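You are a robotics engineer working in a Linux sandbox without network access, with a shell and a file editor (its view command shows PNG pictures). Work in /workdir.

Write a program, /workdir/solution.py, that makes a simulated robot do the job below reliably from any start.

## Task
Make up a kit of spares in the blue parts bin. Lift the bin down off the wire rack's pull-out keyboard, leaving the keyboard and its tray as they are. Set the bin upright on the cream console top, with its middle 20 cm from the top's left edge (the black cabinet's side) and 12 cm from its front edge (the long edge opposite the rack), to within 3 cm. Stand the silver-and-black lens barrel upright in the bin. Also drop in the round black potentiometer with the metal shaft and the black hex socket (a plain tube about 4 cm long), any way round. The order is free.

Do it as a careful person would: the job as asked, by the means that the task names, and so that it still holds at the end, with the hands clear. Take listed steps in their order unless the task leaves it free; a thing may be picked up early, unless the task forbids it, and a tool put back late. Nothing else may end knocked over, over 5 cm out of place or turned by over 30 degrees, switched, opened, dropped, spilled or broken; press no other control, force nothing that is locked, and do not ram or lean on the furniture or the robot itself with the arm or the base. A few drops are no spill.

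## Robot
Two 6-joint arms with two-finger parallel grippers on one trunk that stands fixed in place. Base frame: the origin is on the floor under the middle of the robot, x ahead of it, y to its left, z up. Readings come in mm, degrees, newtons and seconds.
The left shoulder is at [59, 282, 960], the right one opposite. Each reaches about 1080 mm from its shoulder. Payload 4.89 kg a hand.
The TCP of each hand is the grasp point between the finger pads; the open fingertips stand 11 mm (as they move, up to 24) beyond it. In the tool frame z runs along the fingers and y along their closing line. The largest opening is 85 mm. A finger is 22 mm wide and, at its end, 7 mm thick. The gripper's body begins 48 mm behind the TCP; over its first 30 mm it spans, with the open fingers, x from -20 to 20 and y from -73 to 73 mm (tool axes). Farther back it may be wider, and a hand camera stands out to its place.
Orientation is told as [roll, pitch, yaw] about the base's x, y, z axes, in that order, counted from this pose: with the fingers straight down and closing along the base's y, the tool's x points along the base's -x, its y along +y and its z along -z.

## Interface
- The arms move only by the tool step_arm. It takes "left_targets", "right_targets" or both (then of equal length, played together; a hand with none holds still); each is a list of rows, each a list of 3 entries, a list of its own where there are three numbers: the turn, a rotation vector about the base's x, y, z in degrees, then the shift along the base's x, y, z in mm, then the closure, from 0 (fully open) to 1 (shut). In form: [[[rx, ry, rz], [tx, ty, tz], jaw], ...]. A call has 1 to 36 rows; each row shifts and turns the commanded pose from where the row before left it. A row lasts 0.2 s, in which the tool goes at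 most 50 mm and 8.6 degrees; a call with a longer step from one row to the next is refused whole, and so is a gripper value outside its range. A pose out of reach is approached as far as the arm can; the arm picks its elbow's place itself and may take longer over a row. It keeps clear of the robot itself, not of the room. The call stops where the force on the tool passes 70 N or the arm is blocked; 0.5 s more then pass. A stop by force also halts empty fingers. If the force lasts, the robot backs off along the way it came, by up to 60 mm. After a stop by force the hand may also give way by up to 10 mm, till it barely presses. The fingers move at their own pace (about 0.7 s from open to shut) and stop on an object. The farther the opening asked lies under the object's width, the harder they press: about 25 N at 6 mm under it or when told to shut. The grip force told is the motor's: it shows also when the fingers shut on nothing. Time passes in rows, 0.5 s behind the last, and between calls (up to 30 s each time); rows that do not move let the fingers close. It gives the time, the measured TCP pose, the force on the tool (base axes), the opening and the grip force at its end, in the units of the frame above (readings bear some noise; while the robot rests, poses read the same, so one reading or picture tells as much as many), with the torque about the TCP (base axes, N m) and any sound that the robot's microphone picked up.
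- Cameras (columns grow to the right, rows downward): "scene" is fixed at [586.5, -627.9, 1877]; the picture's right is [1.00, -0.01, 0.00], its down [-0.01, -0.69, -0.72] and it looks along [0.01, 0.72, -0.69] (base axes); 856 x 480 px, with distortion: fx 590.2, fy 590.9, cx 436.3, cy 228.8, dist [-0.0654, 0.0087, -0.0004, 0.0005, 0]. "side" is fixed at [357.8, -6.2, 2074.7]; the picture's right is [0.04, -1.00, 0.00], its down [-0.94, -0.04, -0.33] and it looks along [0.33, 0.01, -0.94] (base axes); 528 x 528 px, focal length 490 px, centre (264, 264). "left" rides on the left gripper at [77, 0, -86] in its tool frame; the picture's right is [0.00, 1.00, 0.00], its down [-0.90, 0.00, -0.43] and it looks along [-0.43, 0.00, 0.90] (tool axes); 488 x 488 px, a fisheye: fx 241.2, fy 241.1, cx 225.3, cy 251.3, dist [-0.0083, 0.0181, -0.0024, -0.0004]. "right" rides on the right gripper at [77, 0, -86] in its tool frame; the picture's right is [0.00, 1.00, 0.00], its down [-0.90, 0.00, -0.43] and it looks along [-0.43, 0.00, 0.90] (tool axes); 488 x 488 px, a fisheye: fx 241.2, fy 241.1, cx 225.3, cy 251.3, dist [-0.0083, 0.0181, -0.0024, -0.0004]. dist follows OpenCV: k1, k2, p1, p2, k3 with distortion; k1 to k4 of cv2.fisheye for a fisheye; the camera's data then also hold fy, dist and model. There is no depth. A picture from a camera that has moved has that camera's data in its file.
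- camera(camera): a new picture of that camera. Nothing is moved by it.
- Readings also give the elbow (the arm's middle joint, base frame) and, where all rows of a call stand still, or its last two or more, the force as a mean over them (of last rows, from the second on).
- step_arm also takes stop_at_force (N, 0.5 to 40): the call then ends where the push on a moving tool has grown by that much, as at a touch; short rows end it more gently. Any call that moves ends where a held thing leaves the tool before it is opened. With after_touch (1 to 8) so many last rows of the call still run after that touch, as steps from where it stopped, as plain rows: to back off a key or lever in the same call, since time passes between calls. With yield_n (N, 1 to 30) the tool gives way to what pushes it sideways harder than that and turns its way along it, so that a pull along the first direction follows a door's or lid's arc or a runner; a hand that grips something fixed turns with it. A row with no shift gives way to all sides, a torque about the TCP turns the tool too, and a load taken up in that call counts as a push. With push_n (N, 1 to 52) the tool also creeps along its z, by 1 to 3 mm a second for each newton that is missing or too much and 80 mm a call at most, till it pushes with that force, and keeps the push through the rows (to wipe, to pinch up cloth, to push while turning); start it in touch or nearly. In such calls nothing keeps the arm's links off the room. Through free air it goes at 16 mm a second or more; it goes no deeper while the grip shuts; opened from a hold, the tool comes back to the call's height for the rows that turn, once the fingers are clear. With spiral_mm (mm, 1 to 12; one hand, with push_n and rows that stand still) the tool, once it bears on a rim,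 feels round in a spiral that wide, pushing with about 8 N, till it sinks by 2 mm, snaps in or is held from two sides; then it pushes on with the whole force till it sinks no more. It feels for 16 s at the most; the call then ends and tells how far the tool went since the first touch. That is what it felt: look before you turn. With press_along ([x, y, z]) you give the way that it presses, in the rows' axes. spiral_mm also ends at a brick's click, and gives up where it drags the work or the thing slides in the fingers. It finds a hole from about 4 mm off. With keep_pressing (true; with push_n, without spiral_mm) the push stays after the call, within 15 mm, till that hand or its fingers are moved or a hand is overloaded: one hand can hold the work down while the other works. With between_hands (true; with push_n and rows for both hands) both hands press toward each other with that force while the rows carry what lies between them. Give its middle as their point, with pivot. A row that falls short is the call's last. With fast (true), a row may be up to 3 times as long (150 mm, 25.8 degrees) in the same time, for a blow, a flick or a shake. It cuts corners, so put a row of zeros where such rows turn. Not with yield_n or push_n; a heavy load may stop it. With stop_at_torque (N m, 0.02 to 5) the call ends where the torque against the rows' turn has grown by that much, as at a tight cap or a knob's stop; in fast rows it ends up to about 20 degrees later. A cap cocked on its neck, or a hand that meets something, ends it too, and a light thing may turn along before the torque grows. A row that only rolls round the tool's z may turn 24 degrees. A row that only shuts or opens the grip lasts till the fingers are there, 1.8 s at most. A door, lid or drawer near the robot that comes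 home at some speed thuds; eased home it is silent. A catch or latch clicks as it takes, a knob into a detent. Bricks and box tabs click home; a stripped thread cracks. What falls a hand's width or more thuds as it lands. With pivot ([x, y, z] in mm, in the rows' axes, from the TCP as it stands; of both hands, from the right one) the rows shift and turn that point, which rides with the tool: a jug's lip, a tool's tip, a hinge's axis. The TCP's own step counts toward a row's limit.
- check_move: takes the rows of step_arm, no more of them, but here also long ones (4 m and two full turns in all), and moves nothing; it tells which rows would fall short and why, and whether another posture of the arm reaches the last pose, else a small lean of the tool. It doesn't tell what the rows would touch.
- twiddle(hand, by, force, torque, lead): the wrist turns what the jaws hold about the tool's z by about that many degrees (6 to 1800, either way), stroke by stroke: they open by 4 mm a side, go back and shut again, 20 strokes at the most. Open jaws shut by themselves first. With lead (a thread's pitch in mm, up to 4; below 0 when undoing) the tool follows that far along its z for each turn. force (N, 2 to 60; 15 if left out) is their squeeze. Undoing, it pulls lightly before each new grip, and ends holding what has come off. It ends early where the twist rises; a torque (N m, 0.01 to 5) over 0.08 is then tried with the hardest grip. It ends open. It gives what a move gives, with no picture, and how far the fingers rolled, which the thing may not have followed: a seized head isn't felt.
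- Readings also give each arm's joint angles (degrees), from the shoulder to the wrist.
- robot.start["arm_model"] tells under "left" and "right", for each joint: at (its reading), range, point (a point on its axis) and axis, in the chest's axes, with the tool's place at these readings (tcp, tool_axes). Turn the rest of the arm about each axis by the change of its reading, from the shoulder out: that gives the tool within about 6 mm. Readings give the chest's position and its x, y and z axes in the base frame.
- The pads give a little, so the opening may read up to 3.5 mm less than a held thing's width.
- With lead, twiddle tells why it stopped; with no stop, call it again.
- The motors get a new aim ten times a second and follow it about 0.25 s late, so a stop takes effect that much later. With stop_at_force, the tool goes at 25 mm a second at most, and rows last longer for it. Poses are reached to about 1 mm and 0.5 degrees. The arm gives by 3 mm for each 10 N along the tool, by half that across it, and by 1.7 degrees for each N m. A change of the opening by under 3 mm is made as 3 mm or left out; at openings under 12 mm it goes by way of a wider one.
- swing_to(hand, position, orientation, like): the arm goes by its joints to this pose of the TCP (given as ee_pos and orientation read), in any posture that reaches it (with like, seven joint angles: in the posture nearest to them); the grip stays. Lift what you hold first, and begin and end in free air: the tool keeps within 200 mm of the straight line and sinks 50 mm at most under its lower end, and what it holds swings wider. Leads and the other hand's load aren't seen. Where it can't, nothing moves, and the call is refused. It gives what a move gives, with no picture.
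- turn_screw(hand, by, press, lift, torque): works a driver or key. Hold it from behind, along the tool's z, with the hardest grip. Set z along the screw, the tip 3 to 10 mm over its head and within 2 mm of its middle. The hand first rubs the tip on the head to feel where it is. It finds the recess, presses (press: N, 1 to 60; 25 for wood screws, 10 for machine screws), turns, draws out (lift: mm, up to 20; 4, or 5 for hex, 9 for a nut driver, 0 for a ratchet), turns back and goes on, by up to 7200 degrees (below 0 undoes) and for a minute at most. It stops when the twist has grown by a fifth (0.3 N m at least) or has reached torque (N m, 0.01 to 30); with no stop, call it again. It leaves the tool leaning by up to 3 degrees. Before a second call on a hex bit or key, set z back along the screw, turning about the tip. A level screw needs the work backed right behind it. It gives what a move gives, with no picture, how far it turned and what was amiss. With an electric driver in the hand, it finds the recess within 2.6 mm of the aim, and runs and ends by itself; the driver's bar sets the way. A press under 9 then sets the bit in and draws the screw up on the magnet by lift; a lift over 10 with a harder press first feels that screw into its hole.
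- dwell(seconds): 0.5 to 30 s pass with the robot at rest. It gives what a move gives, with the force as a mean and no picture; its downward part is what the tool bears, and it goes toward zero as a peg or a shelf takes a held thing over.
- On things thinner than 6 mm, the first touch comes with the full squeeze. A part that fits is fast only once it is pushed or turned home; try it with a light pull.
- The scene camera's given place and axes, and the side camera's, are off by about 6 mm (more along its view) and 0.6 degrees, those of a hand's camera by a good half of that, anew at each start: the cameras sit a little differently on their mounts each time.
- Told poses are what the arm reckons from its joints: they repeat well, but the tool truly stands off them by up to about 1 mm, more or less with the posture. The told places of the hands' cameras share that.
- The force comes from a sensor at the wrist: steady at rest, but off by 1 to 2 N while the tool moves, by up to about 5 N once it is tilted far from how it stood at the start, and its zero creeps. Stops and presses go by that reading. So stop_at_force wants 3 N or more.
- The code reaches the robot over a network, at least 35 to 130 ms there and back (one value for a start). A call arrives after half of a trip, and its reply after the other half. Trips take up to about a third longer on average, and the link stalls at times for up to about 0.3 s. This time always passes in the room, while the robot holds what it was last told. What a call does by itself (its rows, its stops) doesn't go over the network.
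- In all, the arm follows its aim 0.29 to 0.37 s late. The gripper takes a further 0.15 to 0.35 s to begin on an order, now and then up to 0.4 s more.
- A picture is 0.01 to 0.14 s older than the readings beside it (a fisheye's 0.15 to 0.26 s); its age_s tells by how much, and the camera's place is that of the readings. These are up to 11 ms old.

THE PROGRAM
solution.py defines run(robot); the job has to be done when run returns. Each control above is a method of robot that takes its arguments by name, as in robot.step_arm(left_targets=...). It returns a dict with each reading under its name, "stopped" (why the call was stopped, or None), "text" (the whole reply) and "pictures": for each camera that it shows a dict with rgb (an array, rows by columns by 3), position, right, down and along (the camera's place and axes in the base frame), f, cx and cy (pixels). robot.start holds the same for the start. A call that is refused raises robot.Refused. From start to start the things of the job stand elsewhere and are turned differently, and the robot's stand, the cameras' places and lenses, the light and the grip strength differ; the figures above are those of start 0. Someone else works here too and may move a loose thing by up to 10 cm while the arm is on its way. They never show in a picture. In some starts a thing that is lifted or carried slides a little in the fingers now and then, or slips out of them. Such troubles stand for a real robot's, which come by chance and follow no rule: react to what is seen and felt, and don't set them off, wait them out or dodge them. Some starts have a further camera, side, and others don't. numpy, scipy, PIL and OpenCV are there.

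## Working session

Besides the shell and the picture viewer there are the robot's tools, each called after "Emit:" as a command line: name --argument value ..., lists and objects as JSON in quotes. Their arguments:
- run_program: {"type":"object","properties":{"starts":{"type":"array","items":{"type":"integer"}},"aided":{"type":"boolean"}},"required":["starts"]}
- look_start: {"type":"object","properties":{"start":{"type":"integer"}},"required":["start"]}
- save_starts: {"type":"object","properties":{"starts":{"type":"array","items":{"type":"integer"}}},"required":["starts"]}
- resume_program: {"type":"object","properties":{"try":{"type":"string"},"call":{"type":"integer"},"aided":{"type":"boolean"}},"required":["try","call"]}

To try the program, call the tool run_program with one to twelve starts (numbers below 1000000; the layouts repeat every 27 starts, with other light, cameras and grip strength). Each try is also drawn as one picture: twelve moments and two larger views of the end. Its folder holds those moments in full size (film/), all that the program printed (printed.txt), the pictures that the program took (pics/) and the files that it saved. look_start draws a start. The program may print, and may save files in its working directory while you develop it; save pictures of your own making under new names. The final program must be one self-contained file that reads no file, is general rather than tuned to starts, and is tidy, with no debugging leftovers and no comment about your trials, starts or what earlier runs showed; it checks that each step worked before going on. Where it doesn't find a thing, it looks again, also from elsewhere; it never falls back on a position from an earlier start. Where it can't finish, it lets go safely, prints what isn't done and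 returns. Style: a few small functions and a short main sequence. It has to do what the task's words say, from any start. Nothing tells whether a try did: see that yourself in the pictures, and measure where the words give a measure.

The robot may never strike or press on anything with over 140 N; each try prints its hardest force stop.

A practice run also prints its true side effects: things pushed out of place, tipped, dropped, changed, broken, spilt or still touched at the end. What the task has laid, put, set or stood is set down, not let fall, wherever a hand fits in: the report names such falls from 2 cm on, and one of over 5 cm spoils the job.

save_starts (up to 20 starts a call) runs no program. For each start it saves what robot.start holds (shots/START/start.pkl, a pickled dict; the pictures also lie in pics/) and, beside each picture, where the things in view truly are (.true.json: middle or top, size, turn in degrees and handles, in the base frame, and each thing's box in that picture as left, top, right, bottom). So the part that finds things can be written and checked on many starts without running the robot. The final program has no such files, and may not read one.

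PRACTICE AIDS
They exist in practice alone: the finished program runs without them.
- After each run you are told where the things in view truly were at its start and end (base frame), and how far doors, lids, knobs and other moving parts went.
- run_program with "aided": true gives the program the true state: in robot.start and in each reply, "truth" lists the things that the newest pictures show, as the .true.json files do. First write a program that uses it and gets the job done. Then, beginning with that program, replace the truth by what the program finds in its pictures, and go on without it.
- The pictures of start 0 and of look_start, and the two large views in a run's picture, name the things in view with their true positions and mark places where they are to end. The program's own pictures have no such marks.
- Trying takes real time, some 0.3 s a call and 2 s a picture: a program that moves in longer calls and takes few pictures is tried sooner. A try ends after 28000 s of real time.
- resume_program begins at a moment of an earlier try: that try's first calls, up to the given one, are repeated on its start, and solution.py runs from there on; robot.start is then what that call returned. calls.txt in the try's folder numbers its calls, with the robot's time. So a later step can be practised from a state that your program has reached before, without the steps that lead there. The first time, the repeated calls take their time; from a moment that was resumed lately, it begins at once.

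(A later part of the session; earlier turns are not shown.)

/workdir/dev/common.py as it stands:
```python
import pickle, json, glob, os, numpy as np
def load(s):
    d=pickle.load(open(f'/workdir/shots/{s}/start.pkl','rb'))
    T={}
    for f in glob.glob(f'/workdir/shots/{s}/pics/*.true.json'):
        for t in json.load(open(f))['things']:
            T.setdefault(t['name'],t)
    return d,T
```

View /workdir/v/m0.jpg

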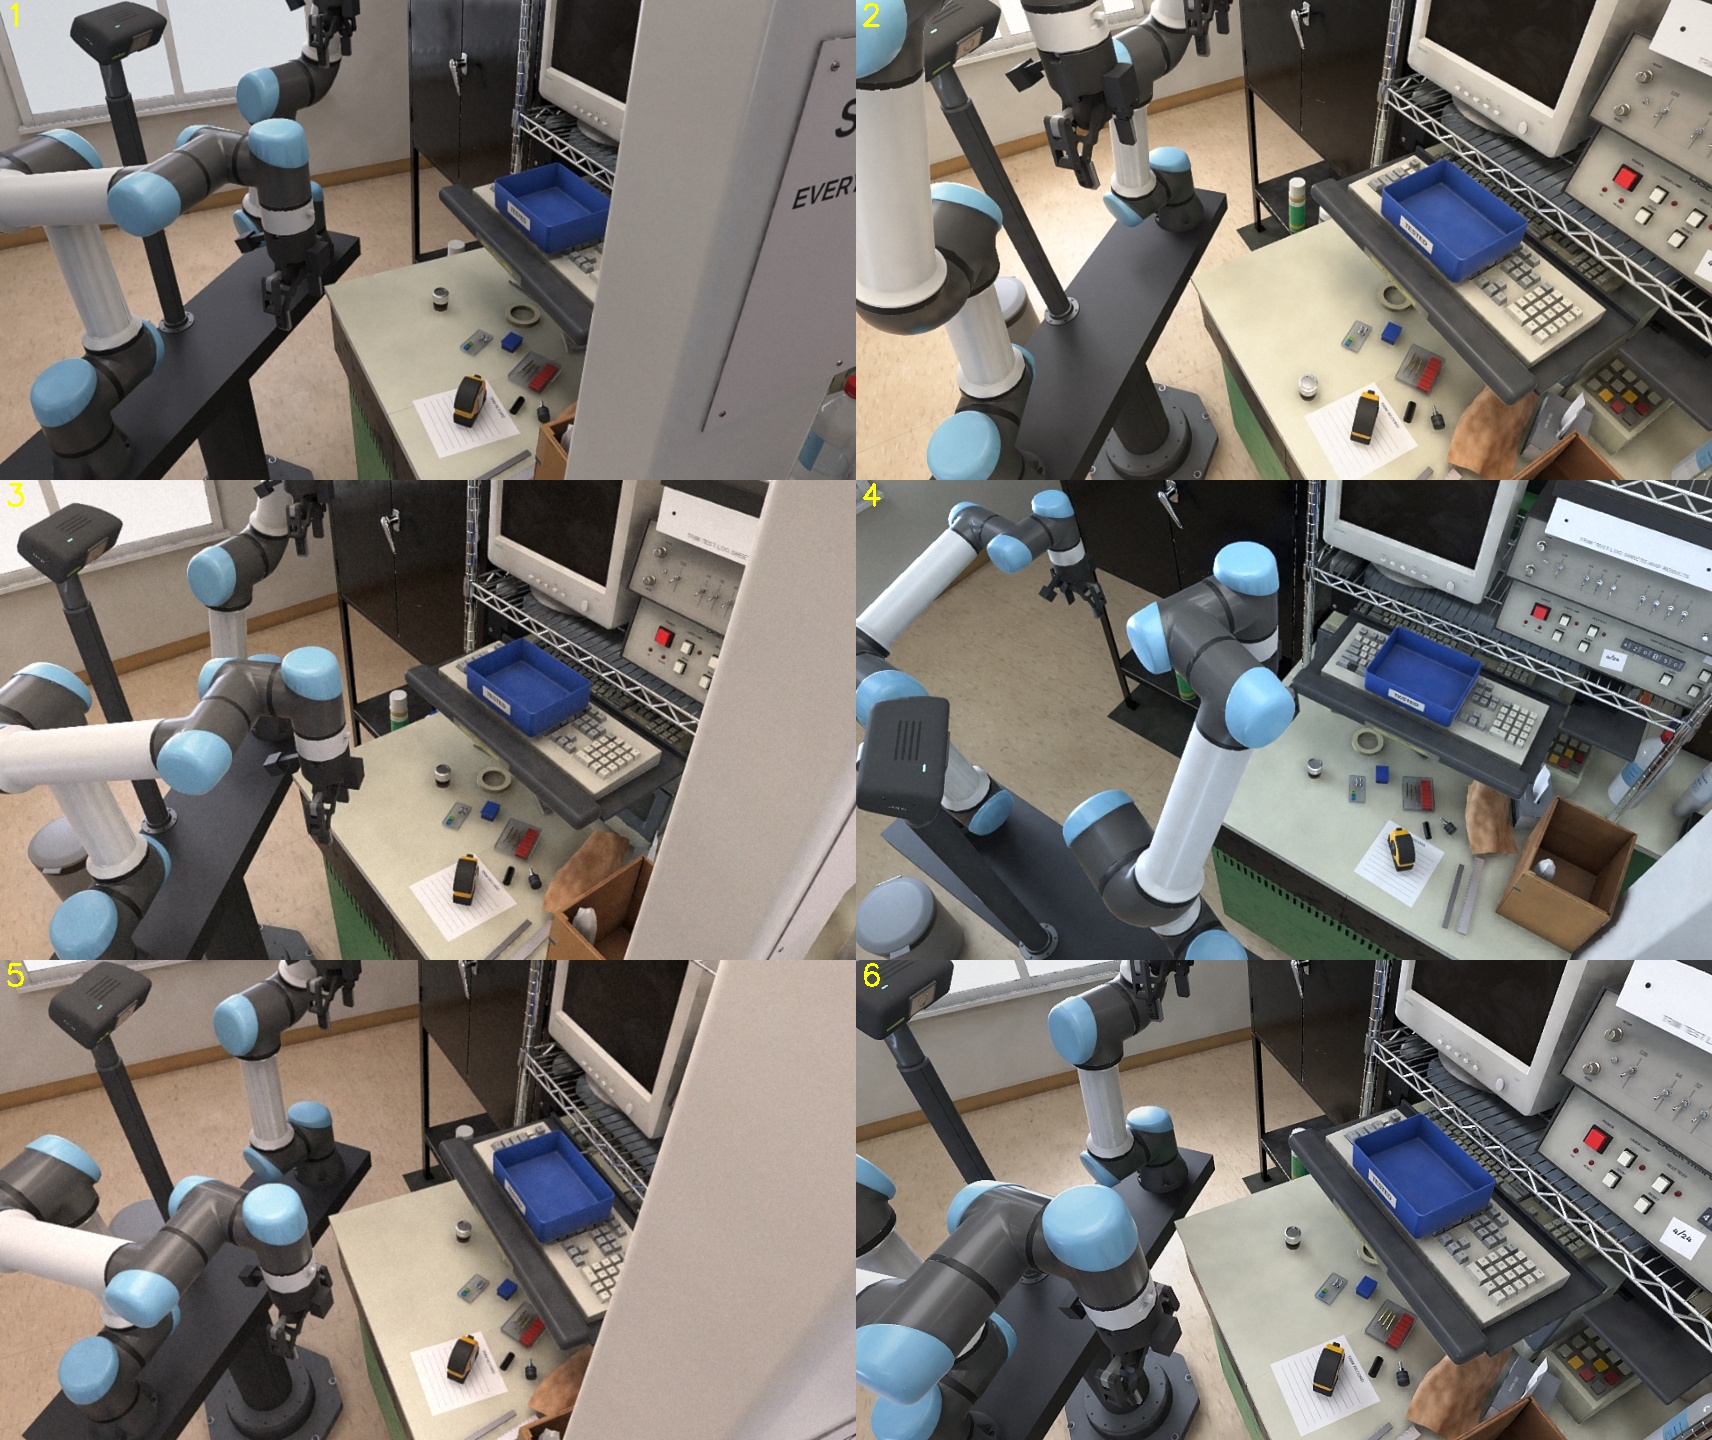

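```bash
cd /workdir/dev; python3 -c "
from common import *
import cv2
ims=[]
for s in [1,4,8,10,12,24]:
    d,T=load(s); im=d['pictures']['side']['rgb'][:,:,::-1].copy()
    cv2.putText(im,str(s),(5,25),0,1,(0,255,255),2); ims.append(im)
cv2.imwrite(f'/workdir/v/m0.jpg',np.vstack([np.hstack(ims[i:i+3]) for i in range(0,6,3)]))
# all things in console frame
import collections
acc=collections.defaultdict(list)
for s in range(40):
    d,T=load(s); c=T['console top']; a=np.radians(c['yaw']); u=np.array([np.cos(a),np.sin(a)]); v=np.array([-np.sin(a),np.cos(a)])
    o=np.array(c['top'][:2])
    for n,t in T.items():
        p=np.array(t.get('top') or t.get('centre'))
        acc[n].append([(p[:2]-o)@u,(p[:2]-o)@v,p[2],(t.get('yaw',0)-c['yaw']+180)%360-180])
        acc[n+'_s']=t.get('size')
    if s<27: print(s,'robot',np.round([-o@u,-o@v]),'lens',np.round(acc['focus lens'][-1]))
for n in list(acc):
    if n.endswith('_s'): continue
    A=np.array(acc[n]); print(n,len(A),A.min(0).round(),A.max(0).round(),acc[n+'_s'])
"
```

```text
0 robot [-450. -470.] lens [ 34. -51. 943. -13.]
1 robot [-400. -470.] lens [-110.   59.  943.  177.]
2 robot [-400. -420.] lens [ 102.  -83.  943. -133.]
3 robot [-400. -420.] lens [-66. 113. 943. -33.]
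4 robot [-400. -520.] lens [ -69.   62.  943. -134.]
5 robot [-350. -470.] lens [-107.  116.  943.  120.]
6 robot [-350. -470.] lens [-107.   58.  943.  -89.]
7 robot [-400. -470.] lens [ 71. -95. 943. 127.]
8 robot [-350. -520.] lens [ 62. -51. 943. 154.]
9 robot [-400. -420.] lens [  98. -145.  943.  114.]
10 robot [-450. -520.] lens [ 45. -78. 943.  40.]
11 robot [-350. -470.] lens [  69.  -62.  943. -119.]
12 robot [-400. -520.] lens [ 81. -10. 943. 110.]
13 robot [-350. -419.] lens [ 118. -139.  943.  -98.]
14 robot [-400. -520.] lens [  69. -134.  943. -159.]
15 robot [-450. -470.] lens [ -90.  100.  943. -157.]
16 robot [-450. -470.] lens [-72.  64. 943.  79.]
17 robot [-400. -470.] lens [ 110. -149.  943.  166.]
18 robot [-400. -470.] lens [  96. -143.  943.  -44.]
19 robot [-400. -420.] lens [ 187. -153.  943.  -74.]
20 robot [-450. -520.] lens [ -47.  112.  943. -100.]
21 robot [-350. -470.] lens [ 163. -149.  943.  -76.]
22 robot [-400. -420.] lens [  74. -110.  943.   51.]
23 robot [-400. -420.] lens [-49. 106. 943. 151.]
24 robot [-400. -470.] lens [  34. -123.  943.  -76.]
25 robot [-400. -520.] lens [ 111. -125.  943.  152.]
26 robot [-350. -520.] lens [  40. -123.  943.  -29.]
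parts bin 40 [  99.  190. 1240.   -2.] [1.00e+02 1.99e+02 1.24e+03 1.00e+00] [170.0, 120.0]
console top 40 [  0.   0. 920.   0.] [  0.   0. 920.   0.] [540.0, 300.0]
focus lens 40 [-110. -153.  943. -159.] [187. 116. 943. 177.] [37.0, 37.0, 46.0]
ten turn potentiometer 40 [272. 100. 931. -25.] [273. 100. 931. -25.] [44.0, 23.0, 23.0]
hex socket 40 [238.  64. 927. 125.] [238.  64. 927. 125.] [40.0, 14.0, 16.0]
tray keyboard escape key 13 [ -78.  272. 1237.   45.] [ -77.  272. 1237.   45.] None
tray keyboard space key 15 [  55.  170. 1229.   45.] [  56.  170. 1229.   45.] None
monitor menu button 13 [ -93.  364. 1372.   45.] [ -93.  366. 1372.   45.] None
monitor minus button 13 [ -69.  364. 1372.   45.] [ -68.  365. 1372.   45.] None
monitor plus button 13 [ -44.  364. 1372.   45.] [ -43.  366. 1372.   45.] None
monitor size button 13 [ -18.  364. 1372.   45.] [ -18.  366. 1372.   45.] None
steel tweezers 13 [-74. 266. 923.   0.] [-73. 267. 923.   0.] [118.0, 24.0, 6.0]
tweezer leg 13 [-78. 271. 923.  45.] [-78. 272. 923.  45.] None
keyboard tray 15 [ 119.  175. 1195.   45.] [ 120.  176. 1195.   45.] None
black spudger 5 [-81. 291. 922.  11.] [-80. 292. 922.  11.] [142.0, 8.0, 5.0]
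monitor okay button 10 [   8.  364. 1372.   45.] [   8.  365. 1372.   45.] None
tape measure 26 [209. -24. 958.   0.] [210. -23. 958.   0.] [84.0, 88.0, 75.0]
record sheet 19 [218. -38. 920.  45.] [218. -38. 920.  45.] None
gauge bar 13 [354. -48. 922. -80.] [355. -47. 922. -80.] [157.0, 12.0, 5.0]
steel straightedge 2 [387. -27. 923. -80.] [387. -27. 923. -80.] [186.0, 20.0, 7.0]
cabinet handle 4 [-741.  402. 1266.   90.] [-741.  402. 1266.   90.] None
tray keyboard 6 [ 126.  214. 1217.    0.] [ 126.  214. 1217.    0.] [462.0, 168.0, 42.0]
```

View /workdir/v/m0.jpg

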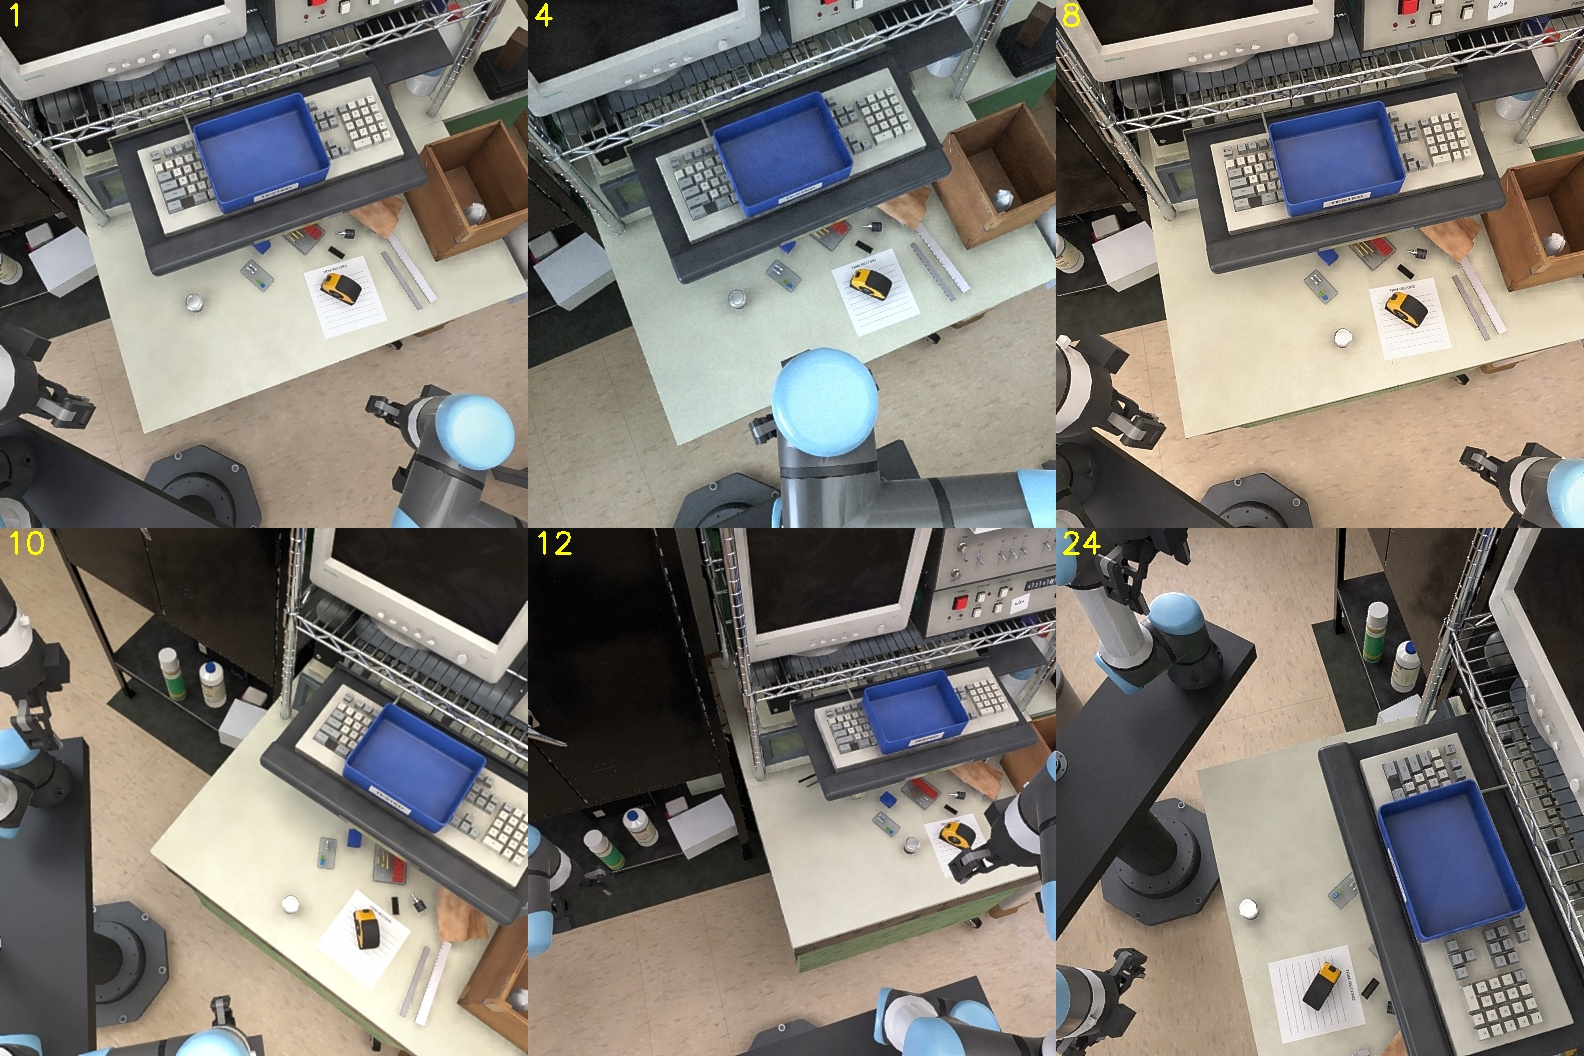

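```bash
cd /workdir/dev; cat > kin.py <<'E'
import numpy as np
from scipy.spatial.transform import Rotation as Rot
from scipy.optimize import least_squares
DOWN=np.diag([-1.,1,-1])
def rpy2R(o): return Rot.from_euler('xyz',o,degrees=True).as_matrix()@DOWN
def R2rpy(R): return Rot.from_matrix(R@DOWN).as_euler('xyz',degrees=True)
class Arm:
    def __init__(s,start,hand):
        m=start['arm_model'][hand]; idx=[0,1,3,4,5,6]
        C=np.array(start['chest axes']).T; o=np.array(start['chest position'])
        s.at=np.array(m['at'])[idx]; s.rng=np.array(m['range'])[idx]
        s.pt=np.array(m['point'])[idx]@C.T+o; ax=np.array(m['axis'])[idx]@C.T; s.ax=ax/np.linalg.norm(ax,axis=1)[:,None]
        s.tcp=C@m['tcp']+o; s.R=Rot.from_matrix(C@np.array(m['tool_axes']).T).as_matrix()
    def fk(s,q):
        R=np.eye(3); t=np.zeros(3); P=[];A=[]
        Rs=Rot.from_rotvec(s.ax*np.radians(q-s.at)[:,None]).as_matrix()
        for i in range(6):
            P.append(R@s.pt[i]+t); A.append(R@s.ax[i])
            t=R@(s.pt[i]-Rs[i]@s.pt[i])+t; R=R@Rs[i]
        return R@s.tcp+t,R@s.R,np.array(P),np.array(A)
    def ik(s,p,R,q0,n=60):
        q=np.array(q0,float)
        for _ in range(n):
            t,Q,P,A=s.fk(q)
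            e=np.r_[p-t,300*Rot.from_matrix(R@Q.T).as_rotvec()]
            if np.abs(e).max()<0.2: return q
            J=np.vstack([np.cross(A,t-P).T,300*A.T])
            d=np.degrees(np.linalg.solve(J.T@J+25*np.eye(6),J.T@e))
            q=np.clip(q+d*min(1,20/np.abs(d).max()),s.rng[:,0],s.rng[:,1])
        return None
E
cat > reach.py <<'E'
from common import *; from kin import *
np.set_printoptions(suppress=True,precision=0,linewidth=200)
def frame(T):
    c=T['console top']; a=np.radians(c['yaw']); F=Rot.from_euler('z',a).as_matrix()
    return np.array(c['top'])+F@[-300,-170,0],F
def tool(az,tilt,closing):
    # az: heading (deg, from +U) in which the tool points; closing: azimuth of the horizontal closing line
    z=np.array([np.cos(np.radians(az))*np.sin(np.radians(tilt)),np.sin(np.radians(az))*np.sin(np.radians(tilt)),-np.cos(np.radians(tilt))])
    y=np.array([np.cos(np.radians(closing)),np.sin(np.radians(closing)),0]); y-=z*(y@z); y/=np.linalg.norm(y)
    return np.c_[np.cross(y,z),y,z]
if __name__=='__main__':
  seen=set()
  for s in range(27):
    d,T=load(s); o,F=frame(T)
    key=tuple(np.round(F.T@-o/10).astype(int))+(T['console top']['yaw'],)
    if key in seen: continue
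    seen.add(key); print(s,key)
    for hand in ['right','left']:
        a=Arm(d,hand); q0=np.array([0,0,80,80,90,0.])
        out=[]
        for name,p,az,cl in [('binL',(300,368,360),90,180),('binFu',(400,295,360),0,90),('binF-u',(400,295,360),180,270),('binR',(500,368,360),90,180),('pot',(572,270,12),90,180),('lens',(193,286,30),90,180),('goal',(200,120,30),90,180)]:
            ok=[t for t in range(0,71,10) if a.ik(o+F@p,F@tool(az,t,cl),q0) is not None]
            out.append(f'{name}:{ok[0]}-{ok[-1]}' if ok else f'{name}:no')
        print('   ',hand,*out)
E
python3 reach.py
```

```text
0 (np.int64(-15), np.int64(-30), np.int64(-92), -45.0)
    right binL:40-70 binFu:no binF-u:no binR:60-70 pot:10-70 lens:0-70 goal:0-70
    left binL:30-70 binFu:30-70 binF-u:no binR:no pot:no lens:0-70 goal:0-70
1 (np.int64(-10), np.int64(-30), np.int64(-92), -45.0)
    right binL:40-70 binFu:no binF-u:no binR:50-70 pot:0-70 lens:0-70 goal:0-70
    left binL:10-70 binFu:20-70 binF-u:no binR:no pot:no lens:0-70 goal:0-70
2 (np.int64(-10), np.int64(-25), np.int64(-92), -45.0)
    right binL:30-70 binFu:60-70 binF-u:no binR:40-70 pot:0-70 lens:0-70 goal:0-70
    left binL:10-70 binFu:20-70 binF-u:no binR:no pot:no lens:0-70 goal:0-70
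4 (np.int64(-10), np.int64(-35), np.int64(-92), -90.0)
    right binL:0-70 binFu:0-70 binF-u:0-70 binR:0-70 pot:0-70 lens:0-70 goal:0-70
    left binL:no binFu:no binF-u:no binR:no pot:no lens:10-70 goal:0-70
5 (np.int64(-5), np.int64(-30), np.int64(-92), -45.0)
    right binL:40-70 binFu:no binF-u:no binR:50-70 pot:0-70 lens:0-70 goal:0-70
    left binL:0-70 binFu:10-70 binF-u:no binR:60-70 pot:10-70 lens:0-70 goal:0-70
8 (np.int64(-5), np.int64(-35), np.int64(-92), -45.0)
    right binL:50-70 binFu:no binF-u:no binR:60-70 pot:10-70 lens:10-70 goal:0-70
    left binL:10-70 binFu:20-70 binF-u:no binR:70-70 pot:20-70 lens:0-70 goal:0-70
10 (np.int64(-15), np.int64(-35), np.int64(-92), -45.0)
    right binL:60-70 binFu:no binF-u:no binR:no pot:20-70 lens:0-70 goal:0-70
    left binL:30-70 binFu:30-70 binF-u:no binR:no pot:no lens:0-70 goal:0-70
13 (np.int64(-5), np.int64(-25), np.int64(-92), -45.0)
    right binL:30-70 binFu:70-70 binF-u:no binR:40-70 pot:0-70 lens:0-70 goal:0-70
    left binL:0-70 binFu:10-70 binF-u:no binR:60-70 pot:0-70 lens:0-70 goal:0-70
14 (np.int64(-10), np.int64(-35), np.int64(-92), -45.0)
    right binL:60-70 binFu:no binF-u:no binR:70-70 pot:10-70 lens:0-70 goal:0-70
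    left binL:20-70 binFu:20-70 binF-u:no binR:no pot:no lens:0-70 goal:0-70
```

```bash
cd /workdir; cat > dev/base.py <<'E'
import numpy as np, pickle
from scipy.spatial.transform import Rotation as Rot
DOWN=np.diag([-1.,1,-1])
def rpy2R(o): return Rot.from_euler('xyz',o,degrees=True).as_matrix()@DOWN
def tool(az,tilt,closing):
    z=np.array([np.cos(np.radians(az))*np.sin(np.radians(tilt)),np.sin(np.radians(az))*np.sin(np.radians(tilt)),-np.cos(np.radians(tilt))])
    y=np.array([np.cos(np.radians(closing)),np.sin(np.radians(closing)),0]); y-=z*(y@z); y/=np.linalg.norm(y)
    return np.c_[np.cross(y,z),y,z]
class X:
    def __init__(s,robot):
        s.r=robot; s.last=robot.start; s.jaw={'left':0,'right':0}; s.log=[]
        T={t['name']:t for t in robot.start['truth']}; s.T=T
        c=T['console top']; s.F=Rot.from_euler('z',np.radians(c['yaw'])).as_matrix(); s.o=np.array(c['top'])+s.F@[-300,-170,0]
    def go(s,h,p,R,jaw=None,step=40,**kw):
        p=s.o+s.F@np.array(p,float); R=s.F@R
        p0=np.array(s.last[h+'_ee_pos']); R0=rpy2R(s.last[h+'_orientation'])
        rv=Rot.from_matrix(R@R0.T).as_rotvec(degrees=True); n=int(max(np.linalg.norm(p-p0)/step,np.linalg.norm(rv)/7))+1
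        if jaw is not None: s.jaw[h]=jaw
        rows=[[list(rv/n),list((p-p0)/n),s.jaw[h]]]*n
        for i in range(0,n,36):
            s.last=s.r.step_arm(**{h+'_targets':rows[i:i+36]},**kw)
        print(h,np.round(s.F.T@(s.last[h+'_ee_pos']-s.o)),s.last['stopped'],list(s.last['pictures']),s.last[h+'_contact_force'],s.last[h+'_gripper_width'],s.last[h+'_joint angles'])
        return s.last
    def cam(s,c,tag=''):
        r=s.r.camera(camera=c); s.log.append(dict(tag=tag,cam=c,pic=r['pictures'][c],truth=r.get('truth'),state={k:v for k,v in s.last.items() if k not in('pictures','truth')},o=s.o,F=s.F)); return r
    def save(s): pickle.dump(s.log,open('log.pkl','wb'))
E
cat dev/base.py > solution.py; cat >> solution.py <<'E'
def run(robot):
    x=X(robot)
    r=x.go('right',(300,-100,450),tool(90,10,180)); print(r['text']); print(list(r))
    r=x.cam('right'); print(r['text']); print(list(r))
    x.go('right',(300,20,200),tool(90,10,180)); x.cam('right')
    x.go('right',(520,60,200),tool(90,20,180)); x.cam('right'); x.cam('scene'); x.cam('side')
    x.go('right',(550,190,130),tool(90,30,180)); x.cam('right'); x.cam('scene')
    x.go('right',(520,60,200),tool(90,20,180))
    x.go('right',(400,0,260),tool(90,60,180)); x.cam('right')
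    x.go('right',(400,50,500),tool(90,50,180)); x.cam('right')
    x.go('right',(300,-200,400),tool(90,50,180),jaw=1); x.cam('right'); x.cam('scene')
    x.go('left',(150,150,480),tool(45,20,135)); x.cam('left')
    x.go('left',(300,260,480),tool(0,35,90)); x.cam('left'); x.cam('scene'); x.cam('side')
    x.save()
E
```

```text
(no output)
```

Emit:
run_program --starts '[0]' --aided true

```text
start 0: the program ran to its end; ended at 21 s after 25 calls; force stops 0; side effects: none; picture: runs/003_start0/film.png
truly, at the start (base frame, mm): parts bin top [860.0, 83.0, 1240.0], turned -45.0 degrees; console top top [651.0, 14.0, 920.0], turned -45.0 degrees; focus lens middle [639.0, -46.0, 943.0], turned -58.0 degrees; ten turn potentiometer middle [914.0, -108.0, 931.0], turned -70.0 degrees; hex socket middle [865.0, -109.0, 927.0], turned 80.0 degrees; tray keyboard escape key middle [788.0, 261.0, 1237.0], slid to -0.0 (shut 0.0, open 3.0); tray keyboard space key middle [810.0, 95.0, 1229.0], slid to -0.0 (shut 0.0, open 3.0); monitor menu button middle [843.0, 338.0, 1372.0], slid to -0.0 (shut 0.0, open 2.0); monitor minus button middle [860.0, 320.0, 1372.0], slid to -0.0 (shut 0.0, open 2.0); monitor plus button middle [878.0, 303.0, 1372.0], slid to -0.0 (shut 0.0, open 2.0); monitor size button middle [896.0, 285.0, 1372.0], slid to -0.0 (shut 0.0, open 2.0); steel tweezers middle [787.0, 254.0, 923.0], turned -45.0 degrees; tweezer leg middle [787.0, 261.0, 923.0], turned to -0.0 degrees (shut 0.0, open 4.0); keyboard tray middle [859.0, 54.0, 1195.0], slid to 200.0 (shut 0.0, open 200.0); black spudger middle [800.0, 277.0, 922.0], turned -34.0 degrees; monitor okay button middle [914.0, 266.0, 1372.0], slid to -0.0 (shut 0.0, open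 2.0)
truly, at the end (base frame, mm): parts bin top [860.0, 83.0, 1240.0], turned -45.0 degrees; console top top [651.0, 14.0, 920.0], turned -45.0 degrees; focus lens middle [639.0, -46.0, 943.0], turned -58.0 degrees; ten turn potentiometer middle [914.0, -108.0, 931.0], turned -70.0 degrees; hex socket middle [865.0, -109.0, 927.0], turned 80.0 degrees; tray keyboard space key middle [810.0, 95.0, 1229.0], slid to -0.0 (shut 0.0, open 3.0); keyboard tray middle [859.0, 54.0, 1195.0], slid to 200.0 (shut 0.0, open 200.0); tray keyboard escape key middle [788.0, 261.0, 1237.0], slid to -0.0 (shut 0.0, open 3.0); tray keyboard middle [890.0, 76.0, 1217.0], turned -45.0 degrees; monitor okay button middle [914.0, 266.0, 1372.0], slid to -0.0 (shut 0.0, open 2.0); monitor size button middle [896.0, 285.0, 1372.0], slid to -0.0 (shut 0.0, open 2.0); monitor plus button middle [878.0, 303.0, 1372.0], slid to -0.0 (shut 0.0, open 2.0); monitor minus button middle [860.0, 320.0, 1372.0], slid to -0.0 (shut 0.0, open 2.0); monitor power button middle [957.0, 223.0, 1373.0], slid to -0.0 (shut 0.0, open 3.0); monitor menu button middle [843.0, 338.0, 1372.0], slid to -0.0 (shut 0.0, open 2.0); rate dial middle [1052.0, 114.0, 1489.0], turned to 0.0 degrees (shut -60.0, open 60.0)
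truly, parts that move: tray keyboard escape key slides from 0 (shut) to 3 (open) mm: -0 at the start, -0 to -0 on the way, -0 at the end; tray keyboard space key slides from 0 (shut) to 3 (open) mm: -0 at the start, -0 to -0 on the way, -0 at the end; monitor menu button slides from 0 (shut) to 2 (open) mm: -0 at the start, -0 to -0 on the way, -0 at the end; monitor minus button slides from 0 (shut) to 2 (open) mm: -0 at the start, -0 to -0 on the way, -0 at the end; monitor plus button slides from 0 (shut) to 2 (open) mm: -0 at the start, -0 to -0 on the way, -0 at the end; monitor size button slides from 0 (shut) to 2 (open) mm: -0 at the start, -0 to -0 on the way, -0 at the end; tweezer leg turns from 0 (shut) to 4 (open) degrees: -0 at the start, -0 to -0 on the way, -0 at the end; keyboard tray slides from 0 (shut) to 200 (open) mm: 200 at the start, 200 to 200 on the way, 200 at the end
right [ 300. -100.  450.] None [] [0.1, -0.3, 0.1] 85.2 [11.5, -3.4, 0.0, 61.1, 66.1, 84.2, -33.2]
time: 2.1
left_ee_pos: [512.7, 282.2, 1229.6]
left_orientation: [0.0, 0.0, 0.0]
left_contact_force: [-0.1, -0.1, 0.1]
left_wrist_torque: [0.02, -0.02, 0.0]
left_gripper_width: 85.2
left_grasp_force: 0.0
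left_joint angles: [0.5, -3.8, 0.0, 80.9, 77.1, 90.0, 0.5]
left_elbow: [32.2, 413.0, 1384.1]
right_ee_pos: [459.9, -177.2, 1369.9]
right_orientation: [0.2, -10.1, 45.1]
right_contact_force: [0.1, -0.3, 0.1]
right_wrist_torque: [0.05, -0.01, 0.03]
right_gripper_width: 85.2
right_grasp_force: 0.0
right_joint angles: [11.5, -3.4, 0.0, 61.1, 66.1, 84.2, -33.2]
right_elbow: [34.0, -418.1, 1383.9]
right joints allow a turn about the tool's z of: [200.0, -140.0]
chest position: [-0.1, 0.1, 960.2]
chest axes: [[1.0, 0.0, 0.0001], [0.0, 1.0, 0.0], [-0.0001, 0.0, 1.0]]
['stopped', 'text', 'time', 'left_ee_pos', 'left_orientation', 'left_contact_force', 'left_wrist_torque', 'left_gripper_width', 'left_grasp_force', 'left_joint angles', 'left_elbow', 'right_ee_pos', 'right_orientation', 'right_contact_force', 'right_wrist_torque', 'right_gripper_width', 'right_grasp_force', 'right_joint angles', 'right_elbow', "right joints allow a turn about the tool's z of", 'chest position', 'chest axes', 'truth', 'pictures']
taken
['stopped', 'text', 'taken', 'truth', 'pictures']
right [299.  20. 200.] None [] [0.3, -0.8, -0.2] 85.2 [19.1, 5.2, 0.0, 90.8, 105.1, 85.7, -25.6]
right [521.  60. 200.] None [] [0.7, -0.6, -1.1] 85.2 [0.8, 17.3, 0.0, 79.0, 110.9, 76.4, -42.3]
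right [549. 190. 130.] None [] [1.0, -1.5, -0.7] 85.2 [4.3, 33.6, 0.0, 70.2, 127.5, 71.1, -36.7]
right [520.  59. 200.] None [] [0.5, -1.3, -0.7] 85.2 [0.6, 17.1, 0.0, 79.5, 111.5, 76.0, -42.3]
right [400.   0. 261.] None [] [1.8, -3.0, -2.1] 85.2 [-5.8, -6.2, 0.0, 119.3, 160.4, 47.7, -31.6]
right [400.  50. 500.] None [] [1.2, -2.8, -1.7] 85.2 [1.8, 0.5, 0.0, 70.9, 112.3, 58.6, -31.4]
right [ 301. -200.  401.] None [] [1.1, -2.2, -1.9] 0.0 [-30.1, -43.8, 0.0, 106.7, 80.4, 42.1, -67.1]
left [150. 150. 480.] None [] [-1.0, -0.3, -0.8] 85.2 [23.3, 7.8, 0.0, 49.0, 75.3, 97.6, 22.0]
left [299. 261. 480.] None [] [-1.5, -0.3, -0.2] 85.2 [10.9, 23.0, 0.0, 37.0, 90.3, 71.5, -28.9]
```

```bash
cd /workdir; ls runs/003_start0 runs/003_start0/pics; cat runs/003_start0/calls.txt | head -30; python3 -c "
import cv2,glob
fs=sorted(glob.glob('runs/003_start0/pics/*right.png')+glob.glob('runs/003_start0/pics/*left.png'))
print(fs)
fs=[f for f in fs if '000_' not in f]
import numpy as np
ims=[cv2.imread(f) for f in fs]
while len(ims)%3: ims.append(ims[0]*0)
cv2.imwrite('v/m0.jpg',np.vstack([np.hstack(ims[i:i+3]) for i in range(0,len(ims),3)]),[1,92])
"
```

```text
runs/003_start0:
calls.txt
film
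film.png
log.pkl
pics
printed.txt
solution.py

runs/003_start0/pics:
000_left.json
000_left.png
000_right.json
000_right.png
000_scene.json
000_scene.png
000_side.json
000_side.png
002_right.json
002_right.png
004_right.json
004_right.png
007_right.json
007_right.png
008_scene.json
008_scene.png
009_side.json
009_side.png
011_right.json
011_right.png
012_scene.json
012_scene.png
015_right.json
015_right.png
018_right.json
018_right.png
020_right.json
020_right.png
021_scene.json
021_scene.png
023_left.json
023_left.png
025_left.json
025_left.png
026_scene.json
026_scene.png
027_side.json
027_side.png
1 2.1 s step_arm
2 2.2 s camera
3 4.3 s step_arm
4 4.3 s camera
5 6.4 s step_arm
6 6.4 s camera
7 6.5 s camera
8 6.5 s camera
9 8.1 s step_arm
10 8.1 s camera
11 8.2 s camera
12 9.7 s step_arm
13 11.7 s step_arm
14 11.8 s camera
15 13.9 s step_arm
16 13.9 s camera
17 16.2 s step_arm
18 16.3 s camera
19 16.4 s camera
20 18.6 s step_arm
21 18.6 s camera
22 20.7 s step_arm
23 20.8 s camera
24 20.9 s camera
25 20.9 s camera
['runs/003_start0/pics/000_left.png', 'runs/003_start0/pics/000_right.png', 'runs/003_start0/pics/002_right.png', 'runs/003_start0/pics/004_right.png', 'runs/003_start0/pics/007_right.png', 'runs/003_start0/pics/011_right.png', 'runs/003_start0/pics/015_right.png', 'runs/003_start0/pics/018_right.png', 'runs/003_start0/pics/020_right.png', 'runs/003_start0/pics/023_left.png', 'runs/003_start0/pics/025_left.png']
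```

View /workdir/v/m0.jpg

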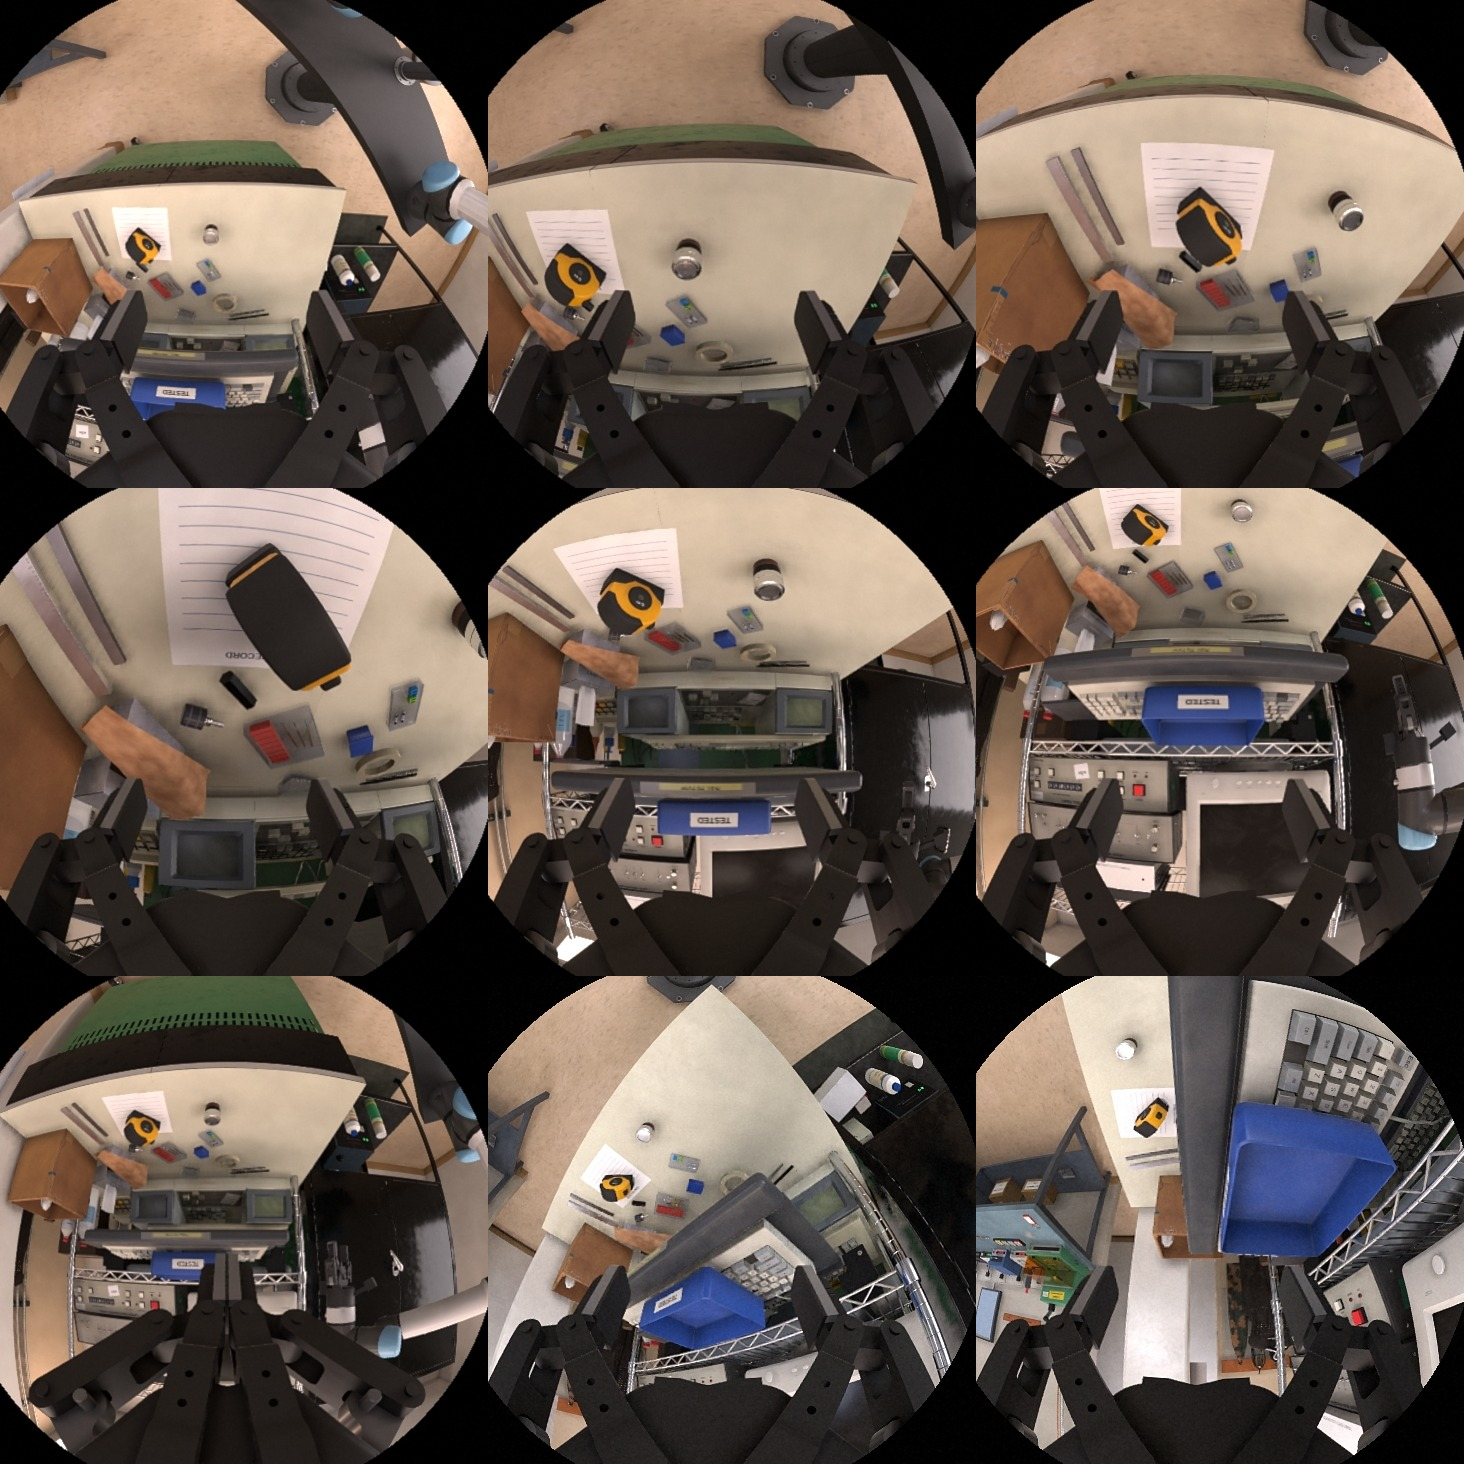

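```bash
cd /workdir/dev; cat > cam.py <<'E'
import numpy as np, cv2
def project(c,P):
    d=(np.asarray(P,float)-c['position'])@np.array([c['right'],c['down'],c['along']]).T
    x,y,z=d[...,0],d[...,1],d[...,2]; k=c.get('dist',np.zeros(5))
    if c.get('model')=='fisheye':
        r=np.hypot(x,y)+1e-9; t=np.arctan2(r,z); s=t*(1+k[0]*t**2+k[1]*t**4+k[2]*t**6+k[3]*t**8)/r; a,b=x*s,y*s
    else:
        z=np.maximum(z,1e-3); x,y=x/z,y/z; r2=x*x+y*y; s=1+k[0]*r2+k[1]*r2**2+k[4]*r2**3
        a=x*s+2*k[2]*x*y+k[3]*(r2+2*x*x); b=y*s+k[2]*(r2+2*y*y)+2*k[3]*x*y
    return np.stack([c['cx']+c['f']*a,c['cy']+c.get('fy',c['f'])*b],-1)
def rays(c,px):
    K=np.array([[c['f'],0,c['cx']],[0,c.get('fy',c['f']),c['cy']],[0,0,1.]]); px=np.asarray(px,float).reshape(-1,1,2)
    u=(cv2.fisheye.undistortPoints(px,K,np.array(c['dist'])) if c.get('model')=='fisheye' else cv2.undistortPoints(px,K,np.array(c.get('dist',np.zeros(5))))).reshape(-1,2)
    d=np.c_[u,np.ones(len(u))]@np.array([c['right'],c['down'],c['along']]); return d/np.linalg.norm(d,axis=1)[:,None]
def local(c,o,F):
    c=dict(c); c['position']=F.T@(c['position']-o)
    for k in('right','down','along'): c[k]=F.T@c[k]
    return c
def ortho(c,u0,u1,v0,v1,z=0,s=1.):
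    U,V=np.meshgrid(np.arange(u0,u1,s),np.arange(v1,v0,-s)); m=project(c,np.stack([U,V,U*0+z],-1)).astype('f4')
    return cv2.remap(c['rgb'],m[...,0],m[...,1],cv2.INTER_CUBIC)
def grid(im,u0,u1,v0,v1,s=1.,st=100):
    im=im.copy()
    for u in range(int(np.ceil(u0/st))*st,u1,st):
        for v in range(int(np.ceil(v0/st))*st,v1,st):
            p=(int((u-u0)/s),int((v1-v)/s)); cv2.drawMarker(im,p,(255,0,255),0,7); cv2.putText(im,f'{u},{v}',(p[0]+3,p[1]-3),0,.33,(255,0,255),1)
    return im
def tri(cs,pxs):
    A=np.zeros((3,3));b=np.zeros(3)
    for c,p in zip(cs,pxs):
        d=rays(c,p)[0]; M=np.eye(3)-np.outer(d,d); A+=M;b+=M@c['position']
    X=np.linalg.solve(A,b); return X.round(),[np.linalg.norm(project(c,X)-p).round(1) for c,p in zip(cs,pxs)]
def save(name,im): cv2.imwrite('/workdir/v/'+name,im[:,:,::-1],[1,90])
E
python3 -c "
from cam import *; import pickle
L=pickle.load(open('../runs/003_start0/log.pkl','rb'))
C=[local(l['pic'],l['o'],l['F']) for l in L]
for i,(l,c) in enumerate(zip(L,C)): print(i,l['cam'],c['position'].round())
b=(-50,1000,-50,480)
save('m0.jpg',np.vstack([grid(ortho(C[i],*b),*b) for i in (0,8)]))
"
```

```text
0 right [ 301. -190.  521.]
1 right [299. -69. 271.]
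2 right [521. -40. 255.]
3 scene [ 708. -330.  957.]
4 side [ 107.  -52. 1155.]
5 right [549.  82. 166.]
6 scene [ 708. -330.  957.]
7 right [ 401. -112.  238.]
8 right [401. -64. 496.]
9 right [ 300. -315.  397.]
10 scene [ 708. -330.  957.]
11 left [ 78.  79. 534.]
12 left [187. 261. 505.]
13 scene [ 708. -330.  957.]
14 side [ 107.  -52. 1155.]
```

View /workdir/v/m0.jpg

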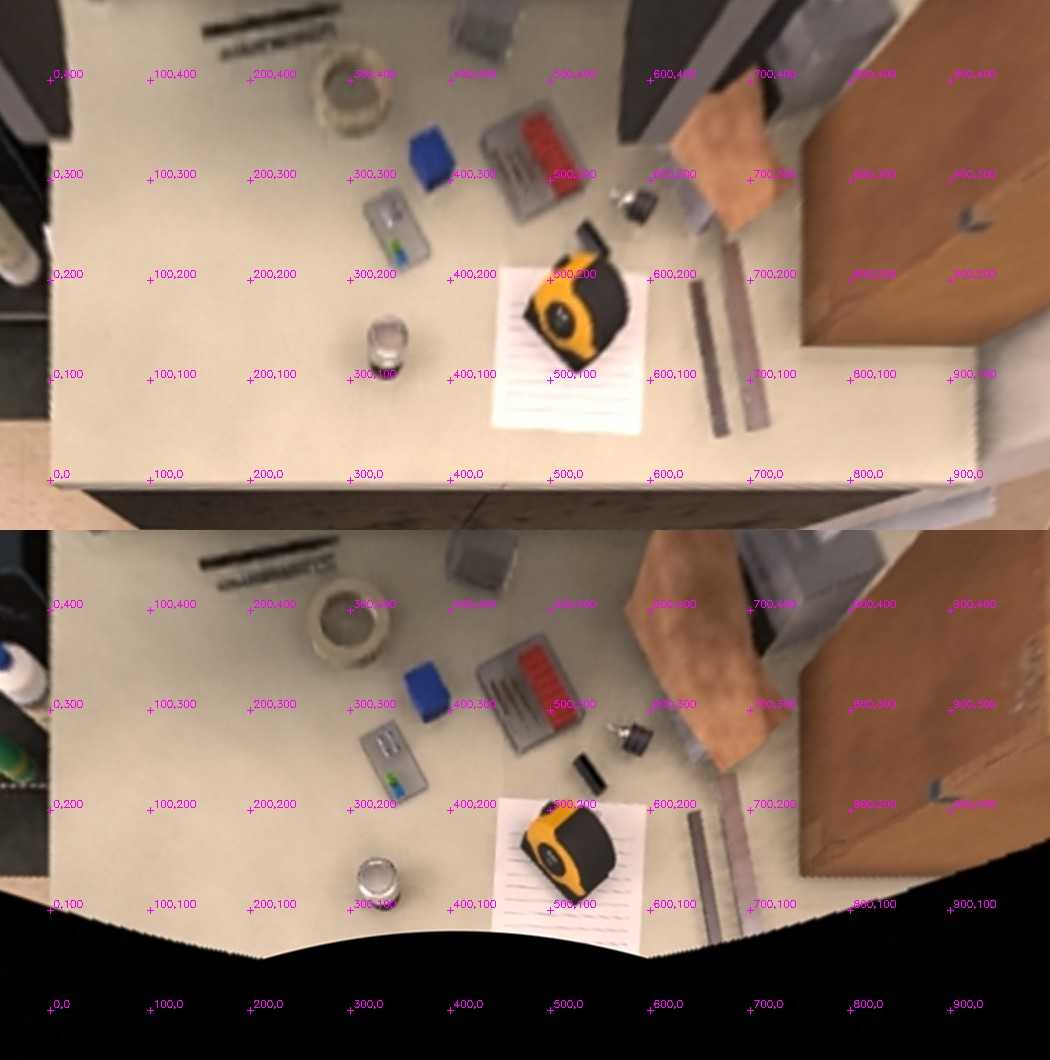

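```bash
cd /workdir/dev; cat > meas.py <<'E'
from cam import *; import pickle
from common import load; from reach import frame
L=pickle.load(open('../runs/003_start0/log.pkl','rb'))
C=[local(l['pic'],l['o'],l['F']) for l in L]
def S(s,c):
    d,T=load(s); return local(d['pictures'][c],*frame(T))
def box(u0,u1,v0,v1,z0,z1):
    P=[(u,v,z) for z in(z0,z1) for u,v in((u0,v0),(u1,v0),(u1,v1),(u0,v1))]
    return [(P[a],P[b]) for a,b in[(0,1),(1,2),(2,3),(3,0),(4,5),(5,6),(6,7),(7,4),(0,4),(1,5),(2,6),(3,7)]]
def draw(c,lines,ctr,half=120,out=500):
    p=project(c,ctr); k=out/(2*half); M=np.array([[k,0,out/2-k*p[0]],[0,k,out/2-k*p[1]]])
    im=cv2.warpAffine(c['rgb'],M,(out,out),flags=cv2.INTER_CUBIC)
    for a,b in lines:
        q=project(c,np.linspace(a,b,20))*k+M[:,2]; cv2.polylines(im,[np.int32(q*8)],False,(255,0,255),1,cv2.LINE_AA,3)
    return im
def mont(name,ims,n=3):
    while len(ims)%n: ims=ims+[ims[0]*0]
    save(name,np.vstack([np.hstack(ims[i:i+n]) for i in range(0,len(ims),n)]))
E
python3 -c "
from meas import *
ln=box(300,500,298,438,318,375)+box(140,700,235,470,265,295)
mont('m0.jpg',[draw(c,ln,(400,340,330),h) for c,h in[(C[7],170),(C[8],170),(C[11],150),(C[12],200),(S(0,'scene'),220),(S(24,'side'),230)]])
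"
```

```text
(no output)
```

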